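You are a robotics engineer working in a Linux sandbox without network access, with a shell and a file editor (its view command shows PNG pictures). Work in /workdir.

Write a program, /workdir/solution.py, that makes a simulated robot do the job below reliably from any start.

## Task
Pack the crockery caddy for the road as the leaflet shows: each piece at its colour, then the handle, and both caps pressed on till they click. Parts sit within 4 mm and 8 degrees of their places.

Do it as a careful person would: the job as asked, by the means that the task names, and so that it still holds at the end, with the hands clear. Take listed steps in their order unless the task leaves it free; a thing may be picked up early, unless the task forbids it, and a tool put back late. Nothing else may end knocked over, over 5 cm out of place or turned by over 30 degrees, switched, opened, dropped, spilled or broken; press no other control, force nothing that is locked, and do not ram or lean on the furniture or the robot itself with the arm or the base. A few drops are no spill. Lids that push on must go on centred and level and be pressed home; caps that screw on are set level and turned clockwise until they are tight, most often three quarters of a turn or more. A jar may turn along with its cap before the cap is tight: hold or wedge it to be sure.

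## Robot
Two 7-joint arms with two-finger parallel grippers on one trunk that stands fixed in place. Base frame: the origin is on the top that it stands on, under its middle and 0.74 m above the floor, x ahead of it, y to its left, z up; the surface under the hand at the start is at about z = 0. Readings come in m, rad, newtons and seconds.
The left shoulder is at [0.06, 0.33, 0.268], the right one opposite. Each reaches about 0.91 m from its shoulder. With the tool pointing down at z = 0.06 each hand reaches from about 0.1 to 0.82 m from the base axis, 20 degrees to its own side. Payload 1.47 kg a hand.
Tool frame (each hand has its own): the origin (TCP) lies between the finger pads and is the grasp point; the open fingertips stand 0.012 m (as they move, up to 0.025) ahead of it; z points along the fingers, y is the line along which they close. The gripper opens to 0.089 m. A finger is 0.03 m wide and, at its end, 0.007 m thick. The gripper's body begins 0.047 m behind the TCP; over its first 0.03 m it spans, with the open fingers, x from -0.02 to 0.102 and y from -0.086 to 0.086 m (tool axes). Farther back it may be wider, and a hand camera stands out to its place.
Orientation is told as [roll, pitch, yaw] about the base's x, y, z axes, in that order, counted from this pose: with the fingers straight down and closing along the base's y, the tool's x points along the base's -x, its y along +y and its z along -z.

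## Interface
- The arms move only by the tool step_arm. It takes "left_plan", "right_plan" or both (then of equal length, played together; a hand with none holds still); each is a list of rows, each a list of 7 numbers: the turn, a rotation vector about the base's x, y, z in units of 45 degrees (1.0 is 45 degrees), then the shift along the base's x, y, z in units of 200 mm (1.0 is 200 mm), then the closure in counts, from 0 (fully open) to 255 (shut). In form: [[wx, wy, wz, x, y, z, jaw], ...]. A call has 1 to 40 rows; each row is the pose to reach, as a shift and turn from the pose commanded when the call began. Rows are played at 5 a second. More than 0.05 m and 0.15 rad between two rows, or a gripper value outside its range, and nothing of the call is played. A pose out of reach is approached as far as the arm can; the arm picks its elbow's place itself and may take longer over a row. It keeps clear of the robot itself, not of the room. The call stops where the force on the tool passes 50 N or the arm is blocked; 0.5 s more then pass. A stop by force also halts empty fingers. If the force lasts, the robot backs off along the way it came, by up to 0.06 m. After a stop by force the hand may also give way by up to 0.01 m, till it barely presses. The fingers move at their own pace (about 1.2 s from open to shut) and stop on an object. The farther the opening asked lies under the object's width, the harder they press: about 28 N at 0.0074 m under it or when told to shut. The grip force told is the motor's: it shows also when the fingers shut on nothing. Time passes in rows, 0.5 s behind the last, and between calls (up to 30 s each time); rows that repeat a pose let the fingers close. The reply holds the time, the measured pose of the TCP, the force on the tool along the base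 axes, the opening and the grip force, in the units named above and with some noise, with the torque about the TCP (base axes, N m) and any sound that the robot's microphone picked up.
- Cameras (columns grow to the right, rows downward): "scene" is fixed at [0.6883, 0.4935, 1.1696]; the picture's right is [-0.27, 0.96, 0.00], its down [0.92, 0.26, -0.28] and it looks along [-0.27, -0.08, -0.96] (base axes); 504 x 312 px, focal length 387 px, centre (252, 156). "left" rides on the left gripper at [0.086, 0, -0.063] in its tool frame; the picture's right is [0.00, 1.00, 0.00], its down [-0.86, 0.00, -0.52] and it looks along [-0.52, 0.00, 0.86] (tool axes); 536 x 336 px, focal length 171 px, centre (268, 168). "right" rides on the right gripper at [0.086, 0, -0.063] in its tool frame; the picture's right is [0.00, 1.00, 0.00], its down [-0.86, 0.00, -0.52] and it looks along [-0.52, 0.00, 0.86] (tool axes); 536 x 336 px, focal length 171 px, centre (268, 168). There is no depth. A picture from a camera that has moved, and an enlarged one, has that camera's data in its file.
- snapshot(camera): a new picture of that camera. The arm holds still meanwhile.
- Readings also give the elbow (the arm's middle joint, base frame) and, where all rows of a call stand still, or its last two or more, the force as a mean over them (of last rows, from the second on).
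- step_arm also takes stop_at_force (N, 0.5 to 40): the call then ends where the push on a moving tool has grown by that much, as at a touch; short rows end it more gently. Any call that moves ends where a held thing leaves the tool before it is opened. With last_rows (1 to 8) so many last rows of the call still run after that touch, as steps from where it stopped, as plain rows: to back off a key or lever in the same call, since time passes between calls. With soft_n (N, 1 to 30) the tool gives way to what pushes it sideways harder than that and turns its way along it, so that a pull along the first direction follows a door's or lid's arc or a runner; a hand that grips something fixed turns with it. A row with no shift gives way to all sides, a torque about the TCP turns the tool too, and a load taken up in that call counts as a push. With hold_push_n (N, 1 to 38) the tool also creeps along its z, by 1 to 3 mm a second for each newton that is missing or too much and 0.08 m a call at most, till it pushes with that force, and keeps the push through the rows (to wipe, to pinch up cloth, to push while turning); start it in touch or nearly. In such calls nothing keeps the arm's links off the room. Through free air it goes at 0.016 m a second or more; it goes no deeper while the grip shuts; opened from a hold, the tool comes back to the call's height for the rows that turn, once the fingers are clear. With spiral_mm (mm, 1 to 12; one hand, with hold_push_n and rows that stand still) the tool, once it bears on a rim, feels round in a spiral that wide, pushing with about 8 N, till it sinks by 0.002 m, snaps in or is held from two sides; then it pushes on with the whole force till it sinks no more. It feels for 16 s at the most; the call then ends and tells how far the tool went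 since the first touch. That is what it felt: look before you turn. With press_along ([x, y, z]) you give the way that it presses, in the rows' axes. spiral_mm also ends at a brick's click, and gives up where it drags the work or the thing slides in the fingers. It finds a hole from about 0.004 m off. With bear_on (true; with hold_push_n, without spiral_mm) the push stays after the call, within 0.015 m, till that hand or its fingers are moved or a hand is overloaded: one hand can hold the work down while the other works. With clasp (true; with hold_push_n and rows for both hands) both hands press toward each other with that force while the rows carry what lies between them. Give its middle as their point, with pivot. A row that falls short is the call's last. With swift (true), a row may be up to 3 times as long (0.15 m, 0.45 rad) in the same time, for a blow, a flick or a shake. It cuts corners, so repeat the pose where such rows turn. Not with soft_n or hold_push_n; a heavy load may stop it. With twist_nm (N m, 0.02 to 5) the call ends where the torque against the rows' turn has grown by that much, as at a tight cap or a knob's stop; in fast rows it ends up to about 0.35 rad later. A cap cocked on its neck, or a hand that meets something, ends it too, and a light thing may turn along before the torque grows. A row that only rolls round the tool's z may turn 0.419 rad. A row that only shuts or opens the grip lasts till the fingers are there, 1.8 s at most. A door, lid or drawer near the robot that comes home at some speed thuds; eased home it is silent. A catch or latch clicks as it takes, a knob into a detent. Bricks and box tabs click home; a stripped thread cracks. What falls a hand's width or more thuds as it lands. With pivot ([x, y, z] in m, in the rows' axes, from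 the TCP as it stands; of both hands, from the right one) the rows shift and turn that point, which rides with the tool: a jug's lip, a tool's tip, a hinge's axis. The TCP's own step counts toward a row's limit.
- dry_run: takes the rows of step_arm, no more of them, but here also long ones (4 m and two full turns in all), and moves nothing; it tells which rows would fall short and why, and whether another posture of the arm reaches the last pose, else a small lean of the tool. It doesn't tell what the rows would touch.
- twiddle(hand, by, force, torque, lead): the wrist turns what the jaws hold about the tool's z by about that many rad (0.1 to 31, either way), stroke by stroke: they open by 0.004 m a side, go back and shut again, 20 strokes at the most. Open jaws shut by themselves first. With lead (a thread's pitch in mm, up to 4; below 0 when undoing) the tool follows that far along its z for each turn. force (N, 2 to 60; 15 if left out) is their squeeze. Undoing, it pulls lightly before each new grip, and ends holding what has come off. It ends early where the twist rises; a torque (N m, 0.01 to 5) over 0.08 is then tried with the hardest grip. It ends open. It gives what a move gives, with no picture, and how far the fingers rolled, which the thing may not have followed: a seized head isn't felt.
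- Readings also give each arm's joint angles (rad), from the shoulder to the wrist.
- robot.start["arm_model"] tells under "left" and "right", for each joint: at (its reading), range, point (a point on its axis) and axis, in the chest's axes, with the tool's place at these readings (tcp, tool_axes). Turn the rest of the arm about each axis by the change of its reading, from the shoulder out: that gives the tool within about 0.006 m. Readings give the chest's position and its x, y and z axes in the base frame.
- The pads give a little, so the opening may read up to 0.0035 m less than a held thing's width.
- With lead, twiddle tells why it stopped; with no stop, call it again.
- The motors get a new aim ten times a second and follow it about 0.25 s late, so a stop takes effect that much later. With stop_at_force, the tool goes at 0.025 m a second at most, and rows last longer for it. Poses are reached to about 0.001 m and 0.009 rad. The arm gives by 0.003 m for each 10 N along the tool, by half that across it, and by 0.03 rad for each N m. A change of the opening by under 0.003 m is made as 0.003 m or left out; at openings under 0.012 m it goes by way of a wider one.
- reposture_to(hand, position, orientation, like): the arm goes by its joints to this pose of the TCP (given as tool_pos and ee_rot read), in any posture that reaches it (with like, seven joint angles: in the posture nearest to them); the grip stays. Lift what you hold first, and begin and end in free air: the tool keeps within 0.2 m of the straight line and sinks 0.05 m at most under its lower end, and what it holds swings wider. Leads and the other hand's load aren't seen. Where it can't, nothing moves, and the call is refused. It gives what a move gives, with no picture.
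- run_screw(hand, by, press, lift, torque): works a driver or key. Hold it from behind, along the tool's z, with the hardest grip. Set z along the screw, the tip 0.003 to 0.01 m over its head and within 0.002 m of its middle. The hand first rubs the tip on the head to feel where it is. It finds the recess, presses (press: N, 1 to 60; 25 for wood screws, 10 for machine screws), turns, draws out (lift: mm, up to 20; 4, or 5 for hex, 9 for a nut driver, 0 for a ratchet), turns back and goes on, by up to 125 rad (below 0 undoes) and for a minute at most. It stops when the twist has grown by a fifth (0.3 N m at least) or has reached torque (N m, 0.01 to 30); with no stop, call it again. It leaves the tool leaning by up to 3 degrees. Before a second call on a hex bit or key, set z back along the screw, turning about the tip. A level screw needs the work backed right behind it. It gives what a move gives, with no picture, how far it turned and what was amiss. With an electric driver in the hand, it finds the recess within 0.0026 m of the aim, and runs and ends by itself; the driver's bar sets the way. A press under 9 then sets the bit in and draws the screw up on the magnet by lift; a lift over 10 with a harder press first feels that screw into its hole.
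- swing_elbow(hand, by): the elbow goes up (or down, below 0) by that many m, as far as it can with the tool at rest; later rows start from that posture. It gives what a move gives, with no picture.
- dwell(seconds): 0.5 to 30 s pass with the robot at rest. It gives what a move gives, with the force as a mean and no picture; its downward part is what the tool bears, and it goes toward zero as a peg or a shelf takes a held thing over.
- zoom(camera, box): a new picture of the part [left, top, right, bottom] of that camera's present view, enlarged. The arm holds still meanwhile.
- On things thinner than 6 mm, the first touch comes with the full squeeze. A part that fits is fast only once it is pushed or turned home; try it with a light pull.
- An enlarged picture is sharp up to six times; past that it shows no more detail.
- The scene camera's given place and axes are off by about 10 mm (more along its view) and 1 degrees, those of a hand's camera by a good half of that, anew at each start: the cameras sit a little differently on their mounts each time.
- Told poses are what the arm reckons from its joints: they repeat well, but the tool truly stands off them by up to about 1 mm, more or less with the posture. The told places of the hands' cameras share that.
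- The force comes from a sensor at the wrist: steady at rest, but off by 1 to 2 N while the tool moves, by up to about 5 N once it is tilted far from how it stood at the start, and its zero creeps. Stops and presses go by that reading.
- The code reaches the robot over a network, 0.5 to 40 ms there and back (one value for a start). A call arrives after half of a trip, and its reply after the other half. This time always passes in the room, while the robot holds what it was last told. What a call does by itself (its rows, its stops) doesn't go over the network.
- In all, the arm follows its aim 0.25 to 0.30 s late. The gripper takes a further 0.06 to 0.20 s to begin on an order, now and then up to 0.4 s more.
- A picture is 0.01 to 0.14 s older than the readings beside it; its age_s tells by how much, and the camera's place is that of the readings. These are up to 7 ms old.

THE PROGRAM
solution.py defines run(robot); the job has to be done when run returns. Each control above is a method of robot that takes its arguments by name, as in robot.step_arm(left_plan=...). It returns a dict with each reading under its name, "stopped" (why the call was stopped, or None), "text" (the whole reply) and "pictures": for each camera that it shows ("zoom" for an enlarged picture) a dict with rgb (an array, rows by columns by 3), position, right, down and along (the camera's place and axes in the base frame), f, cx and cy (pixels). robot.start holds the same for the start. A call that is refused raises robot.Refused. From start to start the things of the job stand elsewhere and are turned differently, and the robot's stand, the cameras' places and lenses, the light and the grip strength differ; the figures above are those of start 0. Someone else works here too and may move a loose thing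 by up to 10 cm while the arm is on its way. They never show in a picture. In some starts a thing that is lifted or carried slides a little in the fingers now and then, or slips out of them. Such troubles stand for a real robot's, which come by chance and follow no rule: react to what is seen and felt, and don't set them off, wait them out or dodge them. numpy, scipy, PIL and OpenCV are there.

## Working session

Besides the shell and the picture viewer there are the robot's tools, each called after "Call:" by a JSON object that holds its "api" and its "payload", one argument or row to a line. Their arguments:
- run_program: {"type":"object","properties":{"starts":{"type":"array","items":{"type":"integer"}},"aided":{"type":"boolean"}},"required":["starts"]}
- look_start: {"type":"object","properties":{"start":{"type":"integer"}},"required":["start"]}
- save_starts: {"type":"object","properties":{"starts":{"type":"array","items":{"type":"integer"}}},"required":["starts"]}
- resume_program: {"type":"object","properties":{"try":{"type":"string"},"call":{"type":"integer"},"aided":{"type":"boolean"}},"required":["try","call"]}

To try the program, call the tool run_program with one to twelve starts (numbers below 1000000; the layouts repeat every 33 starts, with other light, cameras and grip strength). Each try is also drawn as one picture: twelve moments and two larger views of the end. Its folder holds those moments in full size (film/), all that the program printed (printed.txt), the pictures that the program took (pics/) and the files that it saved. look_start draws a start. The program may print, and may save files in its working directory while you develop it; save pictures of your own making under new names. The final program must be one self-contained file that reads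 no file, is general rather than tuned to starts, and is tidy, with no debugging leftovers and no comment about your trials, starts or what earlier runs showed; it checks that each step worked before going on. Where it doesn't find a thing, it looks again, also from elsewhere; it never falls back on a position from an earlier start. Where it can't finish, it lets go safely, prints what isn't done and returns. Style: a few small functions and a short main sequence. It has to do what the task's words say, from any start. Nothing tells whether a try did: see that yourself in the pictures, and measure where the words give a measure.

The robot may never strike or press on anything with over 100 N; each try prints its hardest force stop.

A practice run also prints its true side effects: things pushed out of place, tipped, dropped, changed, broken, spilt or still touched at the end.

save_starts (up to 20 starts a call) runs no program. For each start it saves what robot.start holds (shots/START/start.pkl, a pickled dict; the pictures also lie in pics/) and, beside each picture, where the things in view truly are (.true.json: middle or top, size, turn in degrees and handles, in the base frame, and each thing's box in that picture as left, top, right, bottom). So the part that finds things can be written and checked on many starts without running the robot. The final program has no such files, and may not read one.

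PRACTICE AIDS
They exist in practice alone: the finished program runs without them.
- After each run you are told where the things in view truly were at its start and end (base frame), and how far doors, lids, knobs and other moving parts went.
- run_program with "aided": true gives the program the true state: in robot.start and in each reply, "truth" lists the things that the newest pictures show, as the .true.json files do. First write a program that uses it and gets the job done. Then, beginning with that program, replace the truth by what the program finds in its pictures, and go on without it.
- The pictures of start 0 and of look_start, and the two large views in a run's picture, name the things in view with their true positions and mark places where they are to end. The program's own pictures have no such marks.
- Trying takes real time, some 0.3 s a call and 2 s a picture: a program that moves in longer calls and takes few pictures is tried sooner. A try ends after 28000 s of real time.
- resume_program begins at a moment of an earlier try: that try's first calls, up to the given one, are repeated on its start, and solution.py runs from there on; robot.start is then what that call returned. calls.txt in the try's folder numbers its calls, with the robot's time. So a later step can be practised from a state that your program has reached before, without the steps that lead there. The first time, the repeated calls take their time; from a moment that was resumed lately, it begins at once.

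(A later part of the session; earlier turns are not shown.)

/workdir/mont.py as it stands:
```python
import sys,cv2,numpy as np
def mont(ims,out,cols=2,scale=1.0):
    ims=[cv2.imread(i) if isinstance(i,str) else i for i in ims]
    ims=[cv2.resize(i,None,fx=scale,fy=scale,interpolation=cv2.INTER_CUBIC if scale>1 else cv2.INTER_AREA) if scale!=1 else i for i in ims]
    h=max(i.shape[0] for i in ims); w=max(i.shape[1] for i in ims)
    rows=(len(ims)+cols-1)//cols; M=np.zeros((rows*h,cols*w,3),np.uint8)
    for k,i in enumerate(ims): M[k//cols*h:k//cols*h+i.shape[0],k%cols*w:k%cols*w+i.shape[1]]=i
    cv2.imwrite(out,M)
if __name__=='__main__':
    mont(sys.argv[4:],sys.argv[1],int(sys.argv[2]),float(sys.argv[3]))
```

Call:
{"api": "run_program", "payload": {
  "starts": [0,1,3,4,5,7,9,11]
}}

```text
start 0: the program ran to its end; ended at 38 s after 70 calls; force stops 0; side effects: none; picture: runs/006_start0/film.png
truly, at the start (base frame, m): red picnic plate middle [0.358, 0.05, 0.089], turned 97.0 degrees; red picnic cup middle [0.261, 0.843, 0.043], turned -100.0 degrees; red egg cup middle [0.413, -0.149, 0.019], turned 158.0 degrees; red picnic spoon middle [0.142, 0.417, 0.073], turned 52.0 degrees; yellow picnic plate middle [0.366, -0.022, 0.089], turned 97.0 degrees; yellow picnic cup middle [0.309, 0.566, 0.043], turned 67.0 degrees; yellow egg cup middle [0.221, -0.123, 0.019], turned -94.0 degrees; yellow picnic spoon middle [0.497, 0.579, 0.073], turned -15.0 degrees; green picnic plate middle [0.354, 0.086, 0.089], turned 97.0 degrees; green picnic cup middle [0.49, 0.77, 0.043], turned -142.0 degrees; green egg cup middle [0.498, -0.177, 0.019], turned 105.0 degrees; green picnic spoon middle [0.383, 0.706, 0.073], turned 178.0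 degrees; blue picnic plate middle [0.362, 0.014, 0.089], turned 97.0 degrees; blue picnic cup middle [0.31, 0.658, 0.043], turned 166.0 degrees; blue egg cup middle [0.514, 0.025, 0.019], turned 123.0 degrees; blue picnic spoon middle [0.498, 0.639, 0.073], turned 133.0 degrees
truly, at the end (base frame, m): red picnic plate middle [0.358, 0.05, 0.089], turned 97.0 degrees; red picnic cup middle [0.261, 0.843, 0.043], turned -100.0 degrees; red egg cup middle [0.413, -0.149, 0.019], turned 158.0 degrees; red picnic spoon middle [0.142, 0.417, 0.073], turned 52.0 degrees; yellow picnic plate middle [0.366, -0.022, 0.089], turned 97.0 degrees; yellow picnic cup middle [0.309, 0.566, 0.043], turned 67.0 degrees; yellow egg cup middle [0.221, -0.123, 0.019], turned -94.0 degrees; yellow picnic spoon middle [0.497, 0.579, 0.073], turned -15.0 degrees; green picnic plate middle [0.354, 0.086, 0.089], turned 97.0 degrees; green picnic cup middle [0.49, 0.77, 0.043], turned -142.0 degrees; green egg cup middle [0.498, -0.177, 0.019], turned 105.0 degrees; green picnic spoon middle [0.383, 0.706, 0.073], turned 178.0 degrees; blue picnic plate middle [0.362, 0.014, 0.089], turned 97.0 degrees; blue picnic cup middle [0.31, 0.658, 0.043], turned 166.0 degrees; blue egg cup middle [0.514, 0.025, 0.019], turned 123.0 degrees; blue picnic spoon middle [0.498, 0.639, 0.073], turned 133.0 degrees

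start 1: the program ran to its end; ended at 39 s after 70 calls; force stops 0; side effects: none; picture: runs/006_start1/film.png
truly, at the start (base frame, m): red picnic plate middle [0.251, 0.033, 0.089], turned 100.0 degrees; red picnic cup middle [0.511, 0.67, 0.043], turned -115.0 degrees; red egg cup middle [0.435, 0.087, 0.019], turned 92.0 degrees; red picnic spoon middle [0.508, 0.603, 0.073], turned -83.0 degrees; yellow picnic plate middle [0.264, -0.038, 0.089], turned 100.0 degrees; yellow picnic cup middle [0.326, 0.544, 0.043], turned 108.0 degrees; yellow egg cup middle [0.445, -0.084, 0.019], turned -7.0 degrees; yellow picnic spoon middle [0.196, 0.512, 0.073], turned 169.0 degrees; green picnic plate middle [0.245, 0.069, 0.089], turned 100.0 degrees; green picnic cup middle [0.29, 0.695, 0.043], turned -13.0 degrees; green egg cup middle [0.394, -0.188, 0.019], turned 40.0 degrees; green picnic spoon middle [0.252, 0.607, 0.073], turned 36.0 degrees; blue picnic plate middle [0.258, -0.002, 0.089], turned 100.0 degrees; blue picnic cup middle [0.411, 0.8, 0.043], turned -107.0 degrees; blue egg cup middle [0.402, -0.005, 0.019], turned -87.0 degrees; blue picnic spoon middle [0.38, 0.638, 0.073], turned 92.0 degrees
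truly, at the end (base frame, m): red picnic plate middle [0.251, 0.033, 0.089], turned 100.0 degrees; red picnic cup middle [0.511, 0.67, 0.043], turned -115.0 degrees; red egg cup middle [0.435, 0.087, 0.019], turned 92.0 degrees; red picnic spoon middle [0.508, 0.603, 0.073], turned -83.0 degrees; yellow picnic plate middle [0.264, -0.038, 0.089], turned 100.0 degrees; yellow picnic cup middle [0.326, 0.544, 0.043], turned 108.0 degrees; yellow egg cup middle [0.445, -0.084, 0.019], turned -7.0 degrees; yellow picnic spoon middle [0.196, 0.512, 0.073], turned 169.0 degrees; green picnic plate middle [0.245, 0.069, 0.089], turned 100.0 degrees; green picnic cup middle [0.29, 0.695, 0.043], turned -13.0 degrees; green egg cup middle [0.394, -0.188, 0.019], turned 40.0 degrees; green picnic spoon middle [0.252, 0.607, 0.073], turned 36.0 degrees; blue picnic plate middle [0.258, -0.002, 0.089], turned 100.0 degrees; blue picnic cup middle [0.411, 0.8, 0.043], turned -107.0 degrees; blue egg cup middle [0.402, -0.005, 0.019], turned -87.0 degrees; blue picnic spoon middle [0.38, 0.638, 0.073], turned 92.0 degrees

start 3: the program ran to its end; ended at 40 s after 70 calls; force stops 0; side effects: none; picture: runs/006_start3/film.png
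truly, at the start (base frame, m): red picnic plate middle [0.273, 0.038, 0.089], turned 99.0 degrees; red picnic cup middle [0.22, 0.809, 0.043], turned 1.0 degrees; red egg cup middle [0.509, -0.129, 0.019], turned 152.0 degrees; red picnic spoon middle [0.518, 0.469, 0.073], turned 109.0 degrees; yellow picnic plate middle [0.284, -0.033, 0.089], turned 99.0 degrees; yellow picnic cup middle [0.336, 0.59, 0.043], turned 51.0 degrees; yellow egg cup middle [0.472, 0.022, 0.019], turned 112.0 degrees; yellow picnic spoon middle [0.543, 0.661, 0.073], turned -143.0 degrees; green picnic plate middle [0.268, 0.074, 0.089], turned 99.0 degrees; green picnic cup middle [0.393, 0.789, 0.043], turned -40.0 degrees; green egg cup middle [0.282, -0.147, 0.019], turned 19.0 degrees; green picnic spoon middle [0.188, 0.558, 0.073], turned 111.0 degrees; blue picnic plate middle [0.279, 0.002, 0.089], turned 99.0 degrees; blue picnic cup middle [0.213, 0.698, 0.043], turned 22.0 degrees; blue egg cup middle [0.475, -0.053, 0.019], turned 148.0 degrees; blue picnic spoon middle [0.327, 0.698, 0.073], turned -49.0 degrees
truly, at the end (base frame, m): red picnic plate middle [0.273, 0.038, 0.089], turned 99.0 degrees; red picnic cup middle [0.22, 0.809, 0.043], turned 1.0 degrees; red egg cup middle [0.509, -0.129, 0.019], turned 152.0 degrees; red picnic spoon middle [0.518, 0.469, 0.073], turned 109.0 degrees; yellow picnic plate middle [0.284, -0.033, 0.089], turned 99.0 degrees; yellow picnic cup middle [0.336, 0.59, 0.043], turned 51.0 degrees; yellow egg cup middle [0.472, 0.022, 0.019], turned 112.0 degrees; yellow picnic spoon middle [0.543, 0.661, 0.073], turned -143.0 degrees; green picnic plate middle [0.268, 0.074, 0.089], turned 99.0 degrees; green picnic cup middle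 [0.393, 0.789, 0.043], turned -40.0 degrees; green egg cup middle [0.282, -0.147, 0.019], turned 19.0 degrees; green picnic spoon middle [0.188, 0.558, 0.073], turned 111.0 degrees; blue picnic plate middle [0.279, 0.002, 0.089], turned 99.0 degrees; blue picnic cup middle [0.213, 0.698, 0.043], turned 22.0 degrees; blue egg cup middle [0.475, -0.053, 0.019], turned 148.0 degrees; blue picnic spoon middle [0.327, 0.698, 0.073], turned -49.0 degrees

start 4: the program ran to its end; ended at 39 s after 70 calls; force stops 0; side effects: none; picture: runs/006_start4/film.png
truly, at the start (base frame, m): red picnic plate middle [0.251, -0.009, 0.089], turned 81.0 degrees; red picnic cup middle [0.203, 0.69, 0.043], turned 57.0 degrees; red egg cup middle [0.033, 0.114, 0.019], turned -14.0 degrees; red picnic spoon middle [0.345, 0.722, 0.073], turned -72.0 degrees; yellow picnic plate middle [0.24, -0.08, 0.089], turned 81.0 degrees; yellow picnic cup middle [0.462, 0.691, 0.043], turned 173.0 degrees; yellow egg cup middle [0.447, -0.178, 0.019], turned -124.0 degrees; yellow picnic spoon middle [0.461, 0.582, 0.073], turned 96.0 degrees; green picnic plate middle [0.256, 0.027, 0.089], turned 81.0 degrees; green picnic cup middle [0.289, 0.524, 0.043], turned 112.0 degrees; green egg cup middle [0.446, 0.035, 0.019], turned -26.0 degrees; green picnic spoon middle [0.003, 0.492, 0.073], turned -6.0 degrees; blue picnic plate middle [0.245, -0.045, 0.089], turned 81.0 degrees; blue picnic cup middle [0.19, 0.588, 0.043], turned 53.0 degrees; blue egg cup middle [0.46, 0.163, 0.019], turned 157.0 degrees; blue picnic spoon middle [0.282, 0.795, 0.073], turned 59.0 degrees
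truly, at the end (base frame, m): red picnic plate middle [0.251, -0.009, 0.089], turned 81.0 degrees; red picnic cup middle [0.203, 0.69, 0.043], turned 57.0 degrees; red egg cup middle [0.033, 0.114, 0.019], turned -14.0 degrees; red picnic spoon middle [0.345, 0.722, 0.073], turned -72.0 degrees; yellow picnic plate middle [0.24, -0.08, 0.089], turned 81.0 degrees; yellow picnic cup middle [0.462, 0.691, 0.043], turned 173.0 degrees; yellow egg cup middle [0.447, -0.178, 0.019], turned -124.0 degrees; yellow picnic spoon middle [0.461, 0.582, 0.073], turned 96.0 degrees; green picnic plate middle [0.256, 0.027, 0.089], turned 81.0 degrees; green picnic cup middle [0.289, 0.524, 0.043], turned 112.0 degrees; green egg cup middle [0.446, 0.035, 0.019], turned -26.0 degrees; green picnic spoon middle [0.003, 0.492, 0.073], turned -6.0 degrees; blue picnic plate middle [0.245, -0.045, 0.089], turned 81.0 degrees; blue picnic cup middle [0.19, 0.588, 0.043], turned 53.0 degrees; blue egg cup middle [0.46, 0.163, 0.019], turned 157.0 degrees; blue picnic spoon middle [0.282, 0.795, 0.073], turned 59.0 degrees

start 5: the program ran to its end; ended at 43 s after 70 calls; force stops 0; side effects: none; picture: runs/006_start5/film.png
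truly, at the start (base frame, m): red picnic plate middle [0.165, 0.007, 0.089], turned 108.0 degrees; red picnic cup middle [0.239, 0.698, 0.043], turned -106.0 degrees; red egg cup middle [0.355, -0.008, 0.019], turned -32.0 degrees; red picnic spoon middle [0.333, 0.503, 0.073], turned 49.0 degrees; yellow picnic plate middle [0.186, -0.062, 0.089], turned 108.0 degrees; yellow picnic cup middle [0.251, 0.519, 0.043], turned 18.0 degrees; yellow egg cup middle [0.406, -0.118, 0.019], turned -140.0 degrees; yellow picnic spoon middle [0.404, 0.741, 0.073], turned -171.0 degrees; green picnic plate middle [0.154, 0.041, 0.089], turned 108.0 degrees; green picnic cup middle [0.335, 0.64, 0.043], turned -18.0 degrees; green egg cup middle [0.432, 0.003, 0.019], turned 27.0 degrees; green picnic spoon middle [0.337, 0.556, 0.073], turned -148.0 degrees; blue picnic plate middle [0.175, -0.027, 0.089], turned 108.0 degrees; blue picnic cup middle [0.489, 0.779, 0.043], turned 124.0 degrees; blue egg cup middle [0.433, 0.078, 0.019], turned 180.0 degrees; blue picnic spoon middle [0.324, 0.761, 0.073], turned 98.0 degrees
truly, at the end (base frame, m): red picnic plate middle [0.165, 0.007, 0.089], turned 108.0 degrees; red picnic cup middle [0.239, 0.698, 0.043], turned -106.0 degrees; red egg cup middle [0.355, -0.008, 0.019], turned -32.0 degrees; red picnic spoon middle [0.333, 0.503, 0.073], turned 49.0 degrees; yellow picnic plate middle [0.186, -0.062, 0.089], turned 108.0 degrees; yellow picnic cup middle [0.251, 0.519, 0.043], turned 18.0 degrees; yellow egg cup middle [0.406, -0.118, 0.019], turned -140.0 degrees; yellow picnic spoon middle [0.404, 0.741, 0.073], turned -171.0 degrees; green picnic plate middle [0.154, 0.041, 0.089], turned 108.0 degrees; green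 picnic cup middle [0.335, 0.64, 0.043], turned -18.0 degrees; green egg cup middle [0.432, 0.003, 0.019], turned 27.0 degrees; green picnic spoon middle [0.337, 0.556, 0.073], turned -148.0 degrees; blue picnic plate middle [0.175, -0.027, 0.089], turned 108.0 degrees; blue picnic cup middle [0.489, 0.779, 0.043], turned 124.0 degrees; blue egg cup middle [0.433, 0.078, 0.019], turned 180.0 degrees; blue picnic spoon middle [0.324, 0.761, 0.073], turned 98.0 degrees

start 7: the program ran to its end; ended at 38 s after 70 calls; force stops 0; side effects: none; picture: runs/006_start7/film.png
truly, at the start (base frame, m): red picnic plate middle [0.292, -0.014, 0.089], turned 76.0 degrees; red picnic cup middle [0.218, 0.615, 0.043], turned 79.0 degrees; red egg cup middle [0.461, -0.124, 0.019], turned 112.0 degrees; red picnic spoon middle [0.498, 0.72, 0.073], turned 52.0 degrees; yellow picnic plate middle [0.275, -0.084, 0.089], turned 76.0 degrees; yellow picnic cup middle [0.326, 0.621, 0.043], turned 46.0 degrees; yellow egg cup middle [0.269, -0.206, 0.019], turned 62.0 degrees; yellow picnic spoon middle [0.154, 0.522, 0.073], turned 40.0 degrees; green picnic plate middle [0.301, 0.021, 0.089], turned 76.0 degrees; green picnic cup middle [0.256, 0.492, 0.043], turned 71.0 degrees; green egg cup middle [0.498, -0.048, 0.019], turned 67.0 degrees; green picnic spoon middle [0.309, 0.751, 0.073], turned 156.0 degrees; blue picnic plate middle [0.284, -0.049, 0.089], turned 76.0 degrees; blue picnic cup middle [0.165, 0.742, 0.043], turned 144.0 degrees; blue egg cup middle [0.385, -0.254, 0.019], turned -23.0 degrees; blue picnic spoon middle [0.359, 0.75, 0.073], turned -50.0 degrees
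truly, at the end (base frame, m): red picnic plate middle [0.292, -0.014, 0.089], turned 76.0 degrees; red picnic cup middle [0.218, 0.615, 0.043], turned 79.0 degrees; red egg cup middle [0.461, -0.124, 0.019], turned 112.0 degrees; red picnic spoon middle [0.498, 0.72, 0.073], turned 52.0 degrees; yellow picnic plate middle [0.275, -0.084, 0.089], turned 76.0 degrees; yellow picnic cup middle [0.326, 0.621, 0.043], turned 46.0 degrees; yellow egg cup middle [0.269, -0.206, 0.019], turned 62.0 degrees; yellow picnic spoon middle [0.154, 0.522, 0.073], turned 40.0 degrees; green picnic plate middle [0.301, 0.021, 0.089], turned 76.0 degrees; green picnic cup middle [0.256, 0.492, 0.043], turned 71.0 degrees; green egg cup middle [0.498, -0.048, 0.019], turned 67.0 degrees; green picnic spoon middle [0.309, 0.751, 0.073], turned 156.0 degrees; blue picnic plate middle [0.284, -0.049, 0.089], turned 76.0 degrees; blue picnic cup middle [0.165, 0.742, 0.043], turned 144.0 degrees; blue egg cup middle [0.385, -0.254, 0.019], turned -23.0 degrees; blue picnic spoon middle [0.359, 0.75, 0.073], turned -50.0 degrees

start 9: the program ran to its end; ended at 39 s after 70 calls; force stops 0; side effects: none; picture: runs/006_start9/film.png
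truly, at the start (base frame, m): red picnic plate middle [0.186, -0.024, 0.089], turned 77.0 degrees; red picnic cup middle [0.352, 0.76, 0.043], turned -95.0 degrees; red egg cup middle [0.501, 0.115, 0.019], turned -163.0 degrees; red picnic spoon middle [0.492, 0.532, 0.073], turned -157.0 degrees; yellow picnic plate middle [0.17, -0.094, 0.089], turned 77.0 degrees; yellow picnic cup middle [0.342, 0.602, 0.043], turned 37.0 degrees; yellow egg cup middle [0.465, -0.139, 0.019], turned -78.0 degrees; yellow picnic spoon middle [0.496, 0.667, 0.073], turned 86.0 degrees; green picnic plate middle [0.194, 0.011, 0.089], turned 77.0 degrees; green picnic cup middle [0.217, 0.579, 0.043], turned -80.0 degrees; green egg cup middle [0.406, 0.062, 0.019], turned 173.0 degrees; green picnic spoon middle [0.475, 0.775, 0.073], turned -31.0 degrees; blue picnic plate middle [0.178, -0.059, 0.089], turned 77.0 degrees; blue picnic cup middle [0.213, 0.78, 0.043], turned -153.0 degrees; blue egg cup middle [0.502, 0.012, 0.019], turned 70.0 degrees; blue picnic spoon middle [0.507, 0.603, 0.073], turned -166.0 degrees
truly, at the end (base frame, m): red picnic plate middle [0.186, -0.024, 0.089], turned 77.0 degrees; red picnic cup middle [0.352, 0.76, 0.043], turned -95.0 degrees; red egg cup middle [0.501, 0.115, 0.019], turned -163.0 degrees; red picnic spoon middle [0.492, 0.532, 0.073], turned -157.0 degrees; yellow picnic plate middle [0.17, -0.094, 0.089], turned 77.0 degrees; yellow picnic cup middle [0.342, 0.602, 0.043], turned 37.0 degrees; yellow egg cup middle [0.465, -0.139, 0.019], turned -78.0 degrees; yellow picnic spoon middle [0.496, 0.667, 0.073], turned 86.0 degrees; green picnic plate middle [0.194, 0.011, 0.089], turned 77.0 degrees; green picnic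 cup middle [0.217, 0.579, 0.043], turned -80.0 degrees; green egg cup middle [0.406, 0.062, 0.019], turned 173.0 degrees; green picnic spoon middle [0.475, 0.775, 0.073], turned -31.0 degrees; blue picnic plate middle [0.178, -0.059, 0.089], turned 77.0 degrees; blue picnic cup middle [0.213, 0.78, 0.043], turned -153.0 degrees; blue egg cup middle [0.502, 0.012, 0.019], turned 70.0 degrees; blue picnic spoon middle [0.507, 0.603, 0.073], turned -166.0 degrees

start 11: the program ran to its end; ended at 42 s after 70 calls; force stops 0; side effects: none; picture: runs/006_start11/film.png
truly, at the start (base frame, m): red picnic plate middle [0.2, -0.008, 0.089], turned 69.0 degrees; red picnic cup middle [0.205, 0.647, 0.043], turned -124.0 degrees; red egg cup middle [0.497, 0.022, 0.019], turned 172.0 degrees; red picnic spoon middle [0.505, 0.7, 0.073], turned -8.0 degrees; yellow picnic plate middle [0.173, -0.075, 0.089], turned 69.0 degrees; yellow picnic cup middle [0.328, 0.763, 0.043], turned 32.0 degrees; yellow egg cup middle [0.496, -0.174, 0.019], turned -141.0 degrees; yellow picnic spoon middle [0.256, 0.507, 0.073], turned 20.0 degrees; green picnic plate middle [0.213, 0.025, 0.089], turned 69.0 degrees; green egg cup middle [0.282, -0.209, 0.019], turned 163.0 degrees; green picnic spoon middle [0.491, 0.497, 0.073], turned 113.0 degrees; blue picnic plate middle [0.187, -0.042, 0.089], turned 69.0 degrees; blue picnic cup middle [0.305, 0.649, 0.043], turned -24.0 degrees; blue egg cup middle [0.351, 0.009, 0.019], turned 88.0 degrees; blue picnic spoon middle [0.272, 0.561, 0.073], turned 2.0 degrees; salt pot middle [0.244, 0.777, 0.031], turned 45.0 degrees
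truly, at the end (base frame, m): red picnic plate middle [0.2, -0.008, 0.089], turned 69.0 degrees; red picnic cup middle [0.205, 0.647, 0.043], turned -124.0 degrees; red egg cup middle [0.497, 0.022, 0.019], turned 172.0 degrees; red picnic spoon middle [0.505, 0.7, 0.073], turned -8.0 degrees; yellow picnic plate middle [0.173, -0.075, 0.089], turned 69.0 degrees; yellow picnic cup middle [0.328, 0.763, 0.043], turned 32.0 degrees; yellow egg cup middle [0.496, -0.174, 0.019], turned -141.0 degrees; yellow picnic spoon middle [0.256, 0.507, 0.073], turned 20.0 degrees; green picnic plate middle [0.213, 0.025, 0.089], turned 69.0 degrees; green picnic cup middle [0.122, 0.44, 0.043], turned 6.0 degrees; green egg cup middle [0.282, -0.209, 0.019], turned 163.0 degrees; green picnic spoon middle [0.491, 0.497, 0.073], turned 113.0 degrees; blue picnic plate middle [0.187, -0.042, 0.089], turned 69.0 degrees; blue picnic cup middle [0.305, 0.649, 0.043], turned -24.0 degrees; blue egg cup middle [0.351, 0.009, 0.019], turned 88.0 degrees; blue picnic spoon middle [0.272, 0.561, 0.073], turned 2.0 degrees
```

```bash
ls /workdir/runs
```

```text
002_start2
003_start2
004_start16
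005_start2
006_start0
006_start1
006_start11
006_start3
006_start4
006_start5
006_start7
006_start9
```

```bash
cd /workdir && python3 - <<'E'
import pickle,cv2
from mont import mont
L=pickle.load(open('runs/006_start4/log.pkl','rb'))
ims=[]
for i,l in enumerate(L):
    if l[0]=='snapshot':
        I=list(l[2]['pictures'].values())[0]['rgb'][...,::-1].copy(); cv2.putText(I,str(i),(3,16),0,.55,(0,255,255)); ims.append(I)
mont(ims,'v/a.png',4,.9)
print(L[-1][3]-L[0][3],[ (l[0][:4],round(l[3]-k[3],1)) for k,l in zip(L,L[1:])][:20])
E
```

```text
53.150249004364014 [('step', 1.0), ('step', 1.4), ('repo', 2.2), ('repo', 4.1), ('snap', 0.6), ('zoom', 0.3), ('zoom', 0.2), ('zoom', 0.2), ('repo', 2.6), ('snap', 0.4), ('zoom', 0.4), ('zoom', 0.4), ('zoom', 0.3), ('repo', 2.4), ('snap', 0.4), ('zoom', 0.3), ('zoom', 0.2), ('zoom', 0.3), ('repo', 2.4), ('snap', 0.3)]
```

View /workdir/v/a.png

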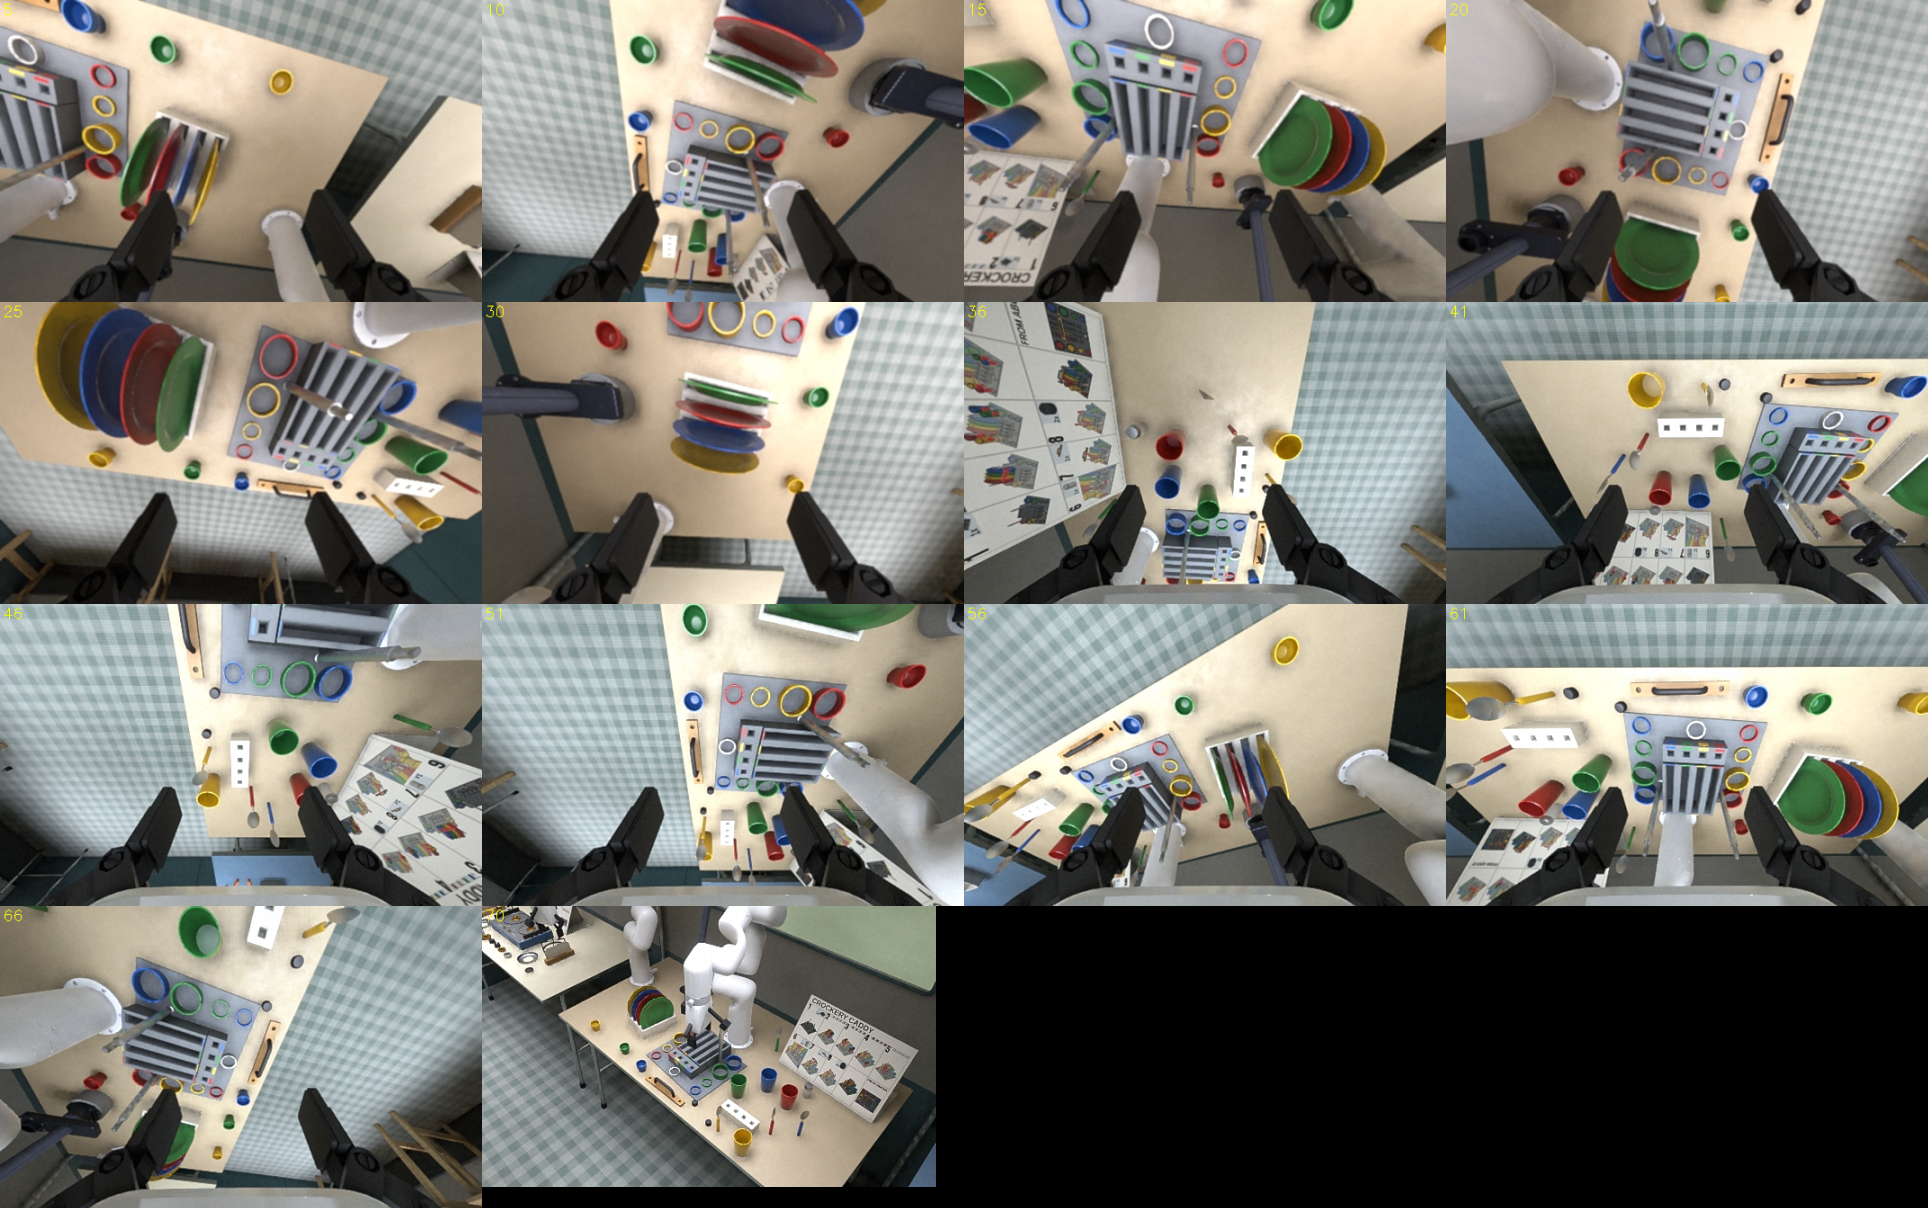

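```bash
cd /workdir && python3 - <<'E'
import pickle,cv2,numpy as np
from mont import mont
ims=[]
for s in (0,1,3,4,5,7,9,11):
    L=pickle.load(open(f'runs/006_start{s}/log.pkl','rb'))
    for i in (5,41,42):
        p=list(L[i][2]['pictures'].values())[0]; I=p['rgb'][...,::-1].copy(); cv2.putText(I,f'{s}:{i} f={p["f"]:.0f}',(3,16),0,.55,(0,255,255)); ims.append(I)
mont(ims,'v/a.png',6,.62)
E
```

```text
(no output)
```

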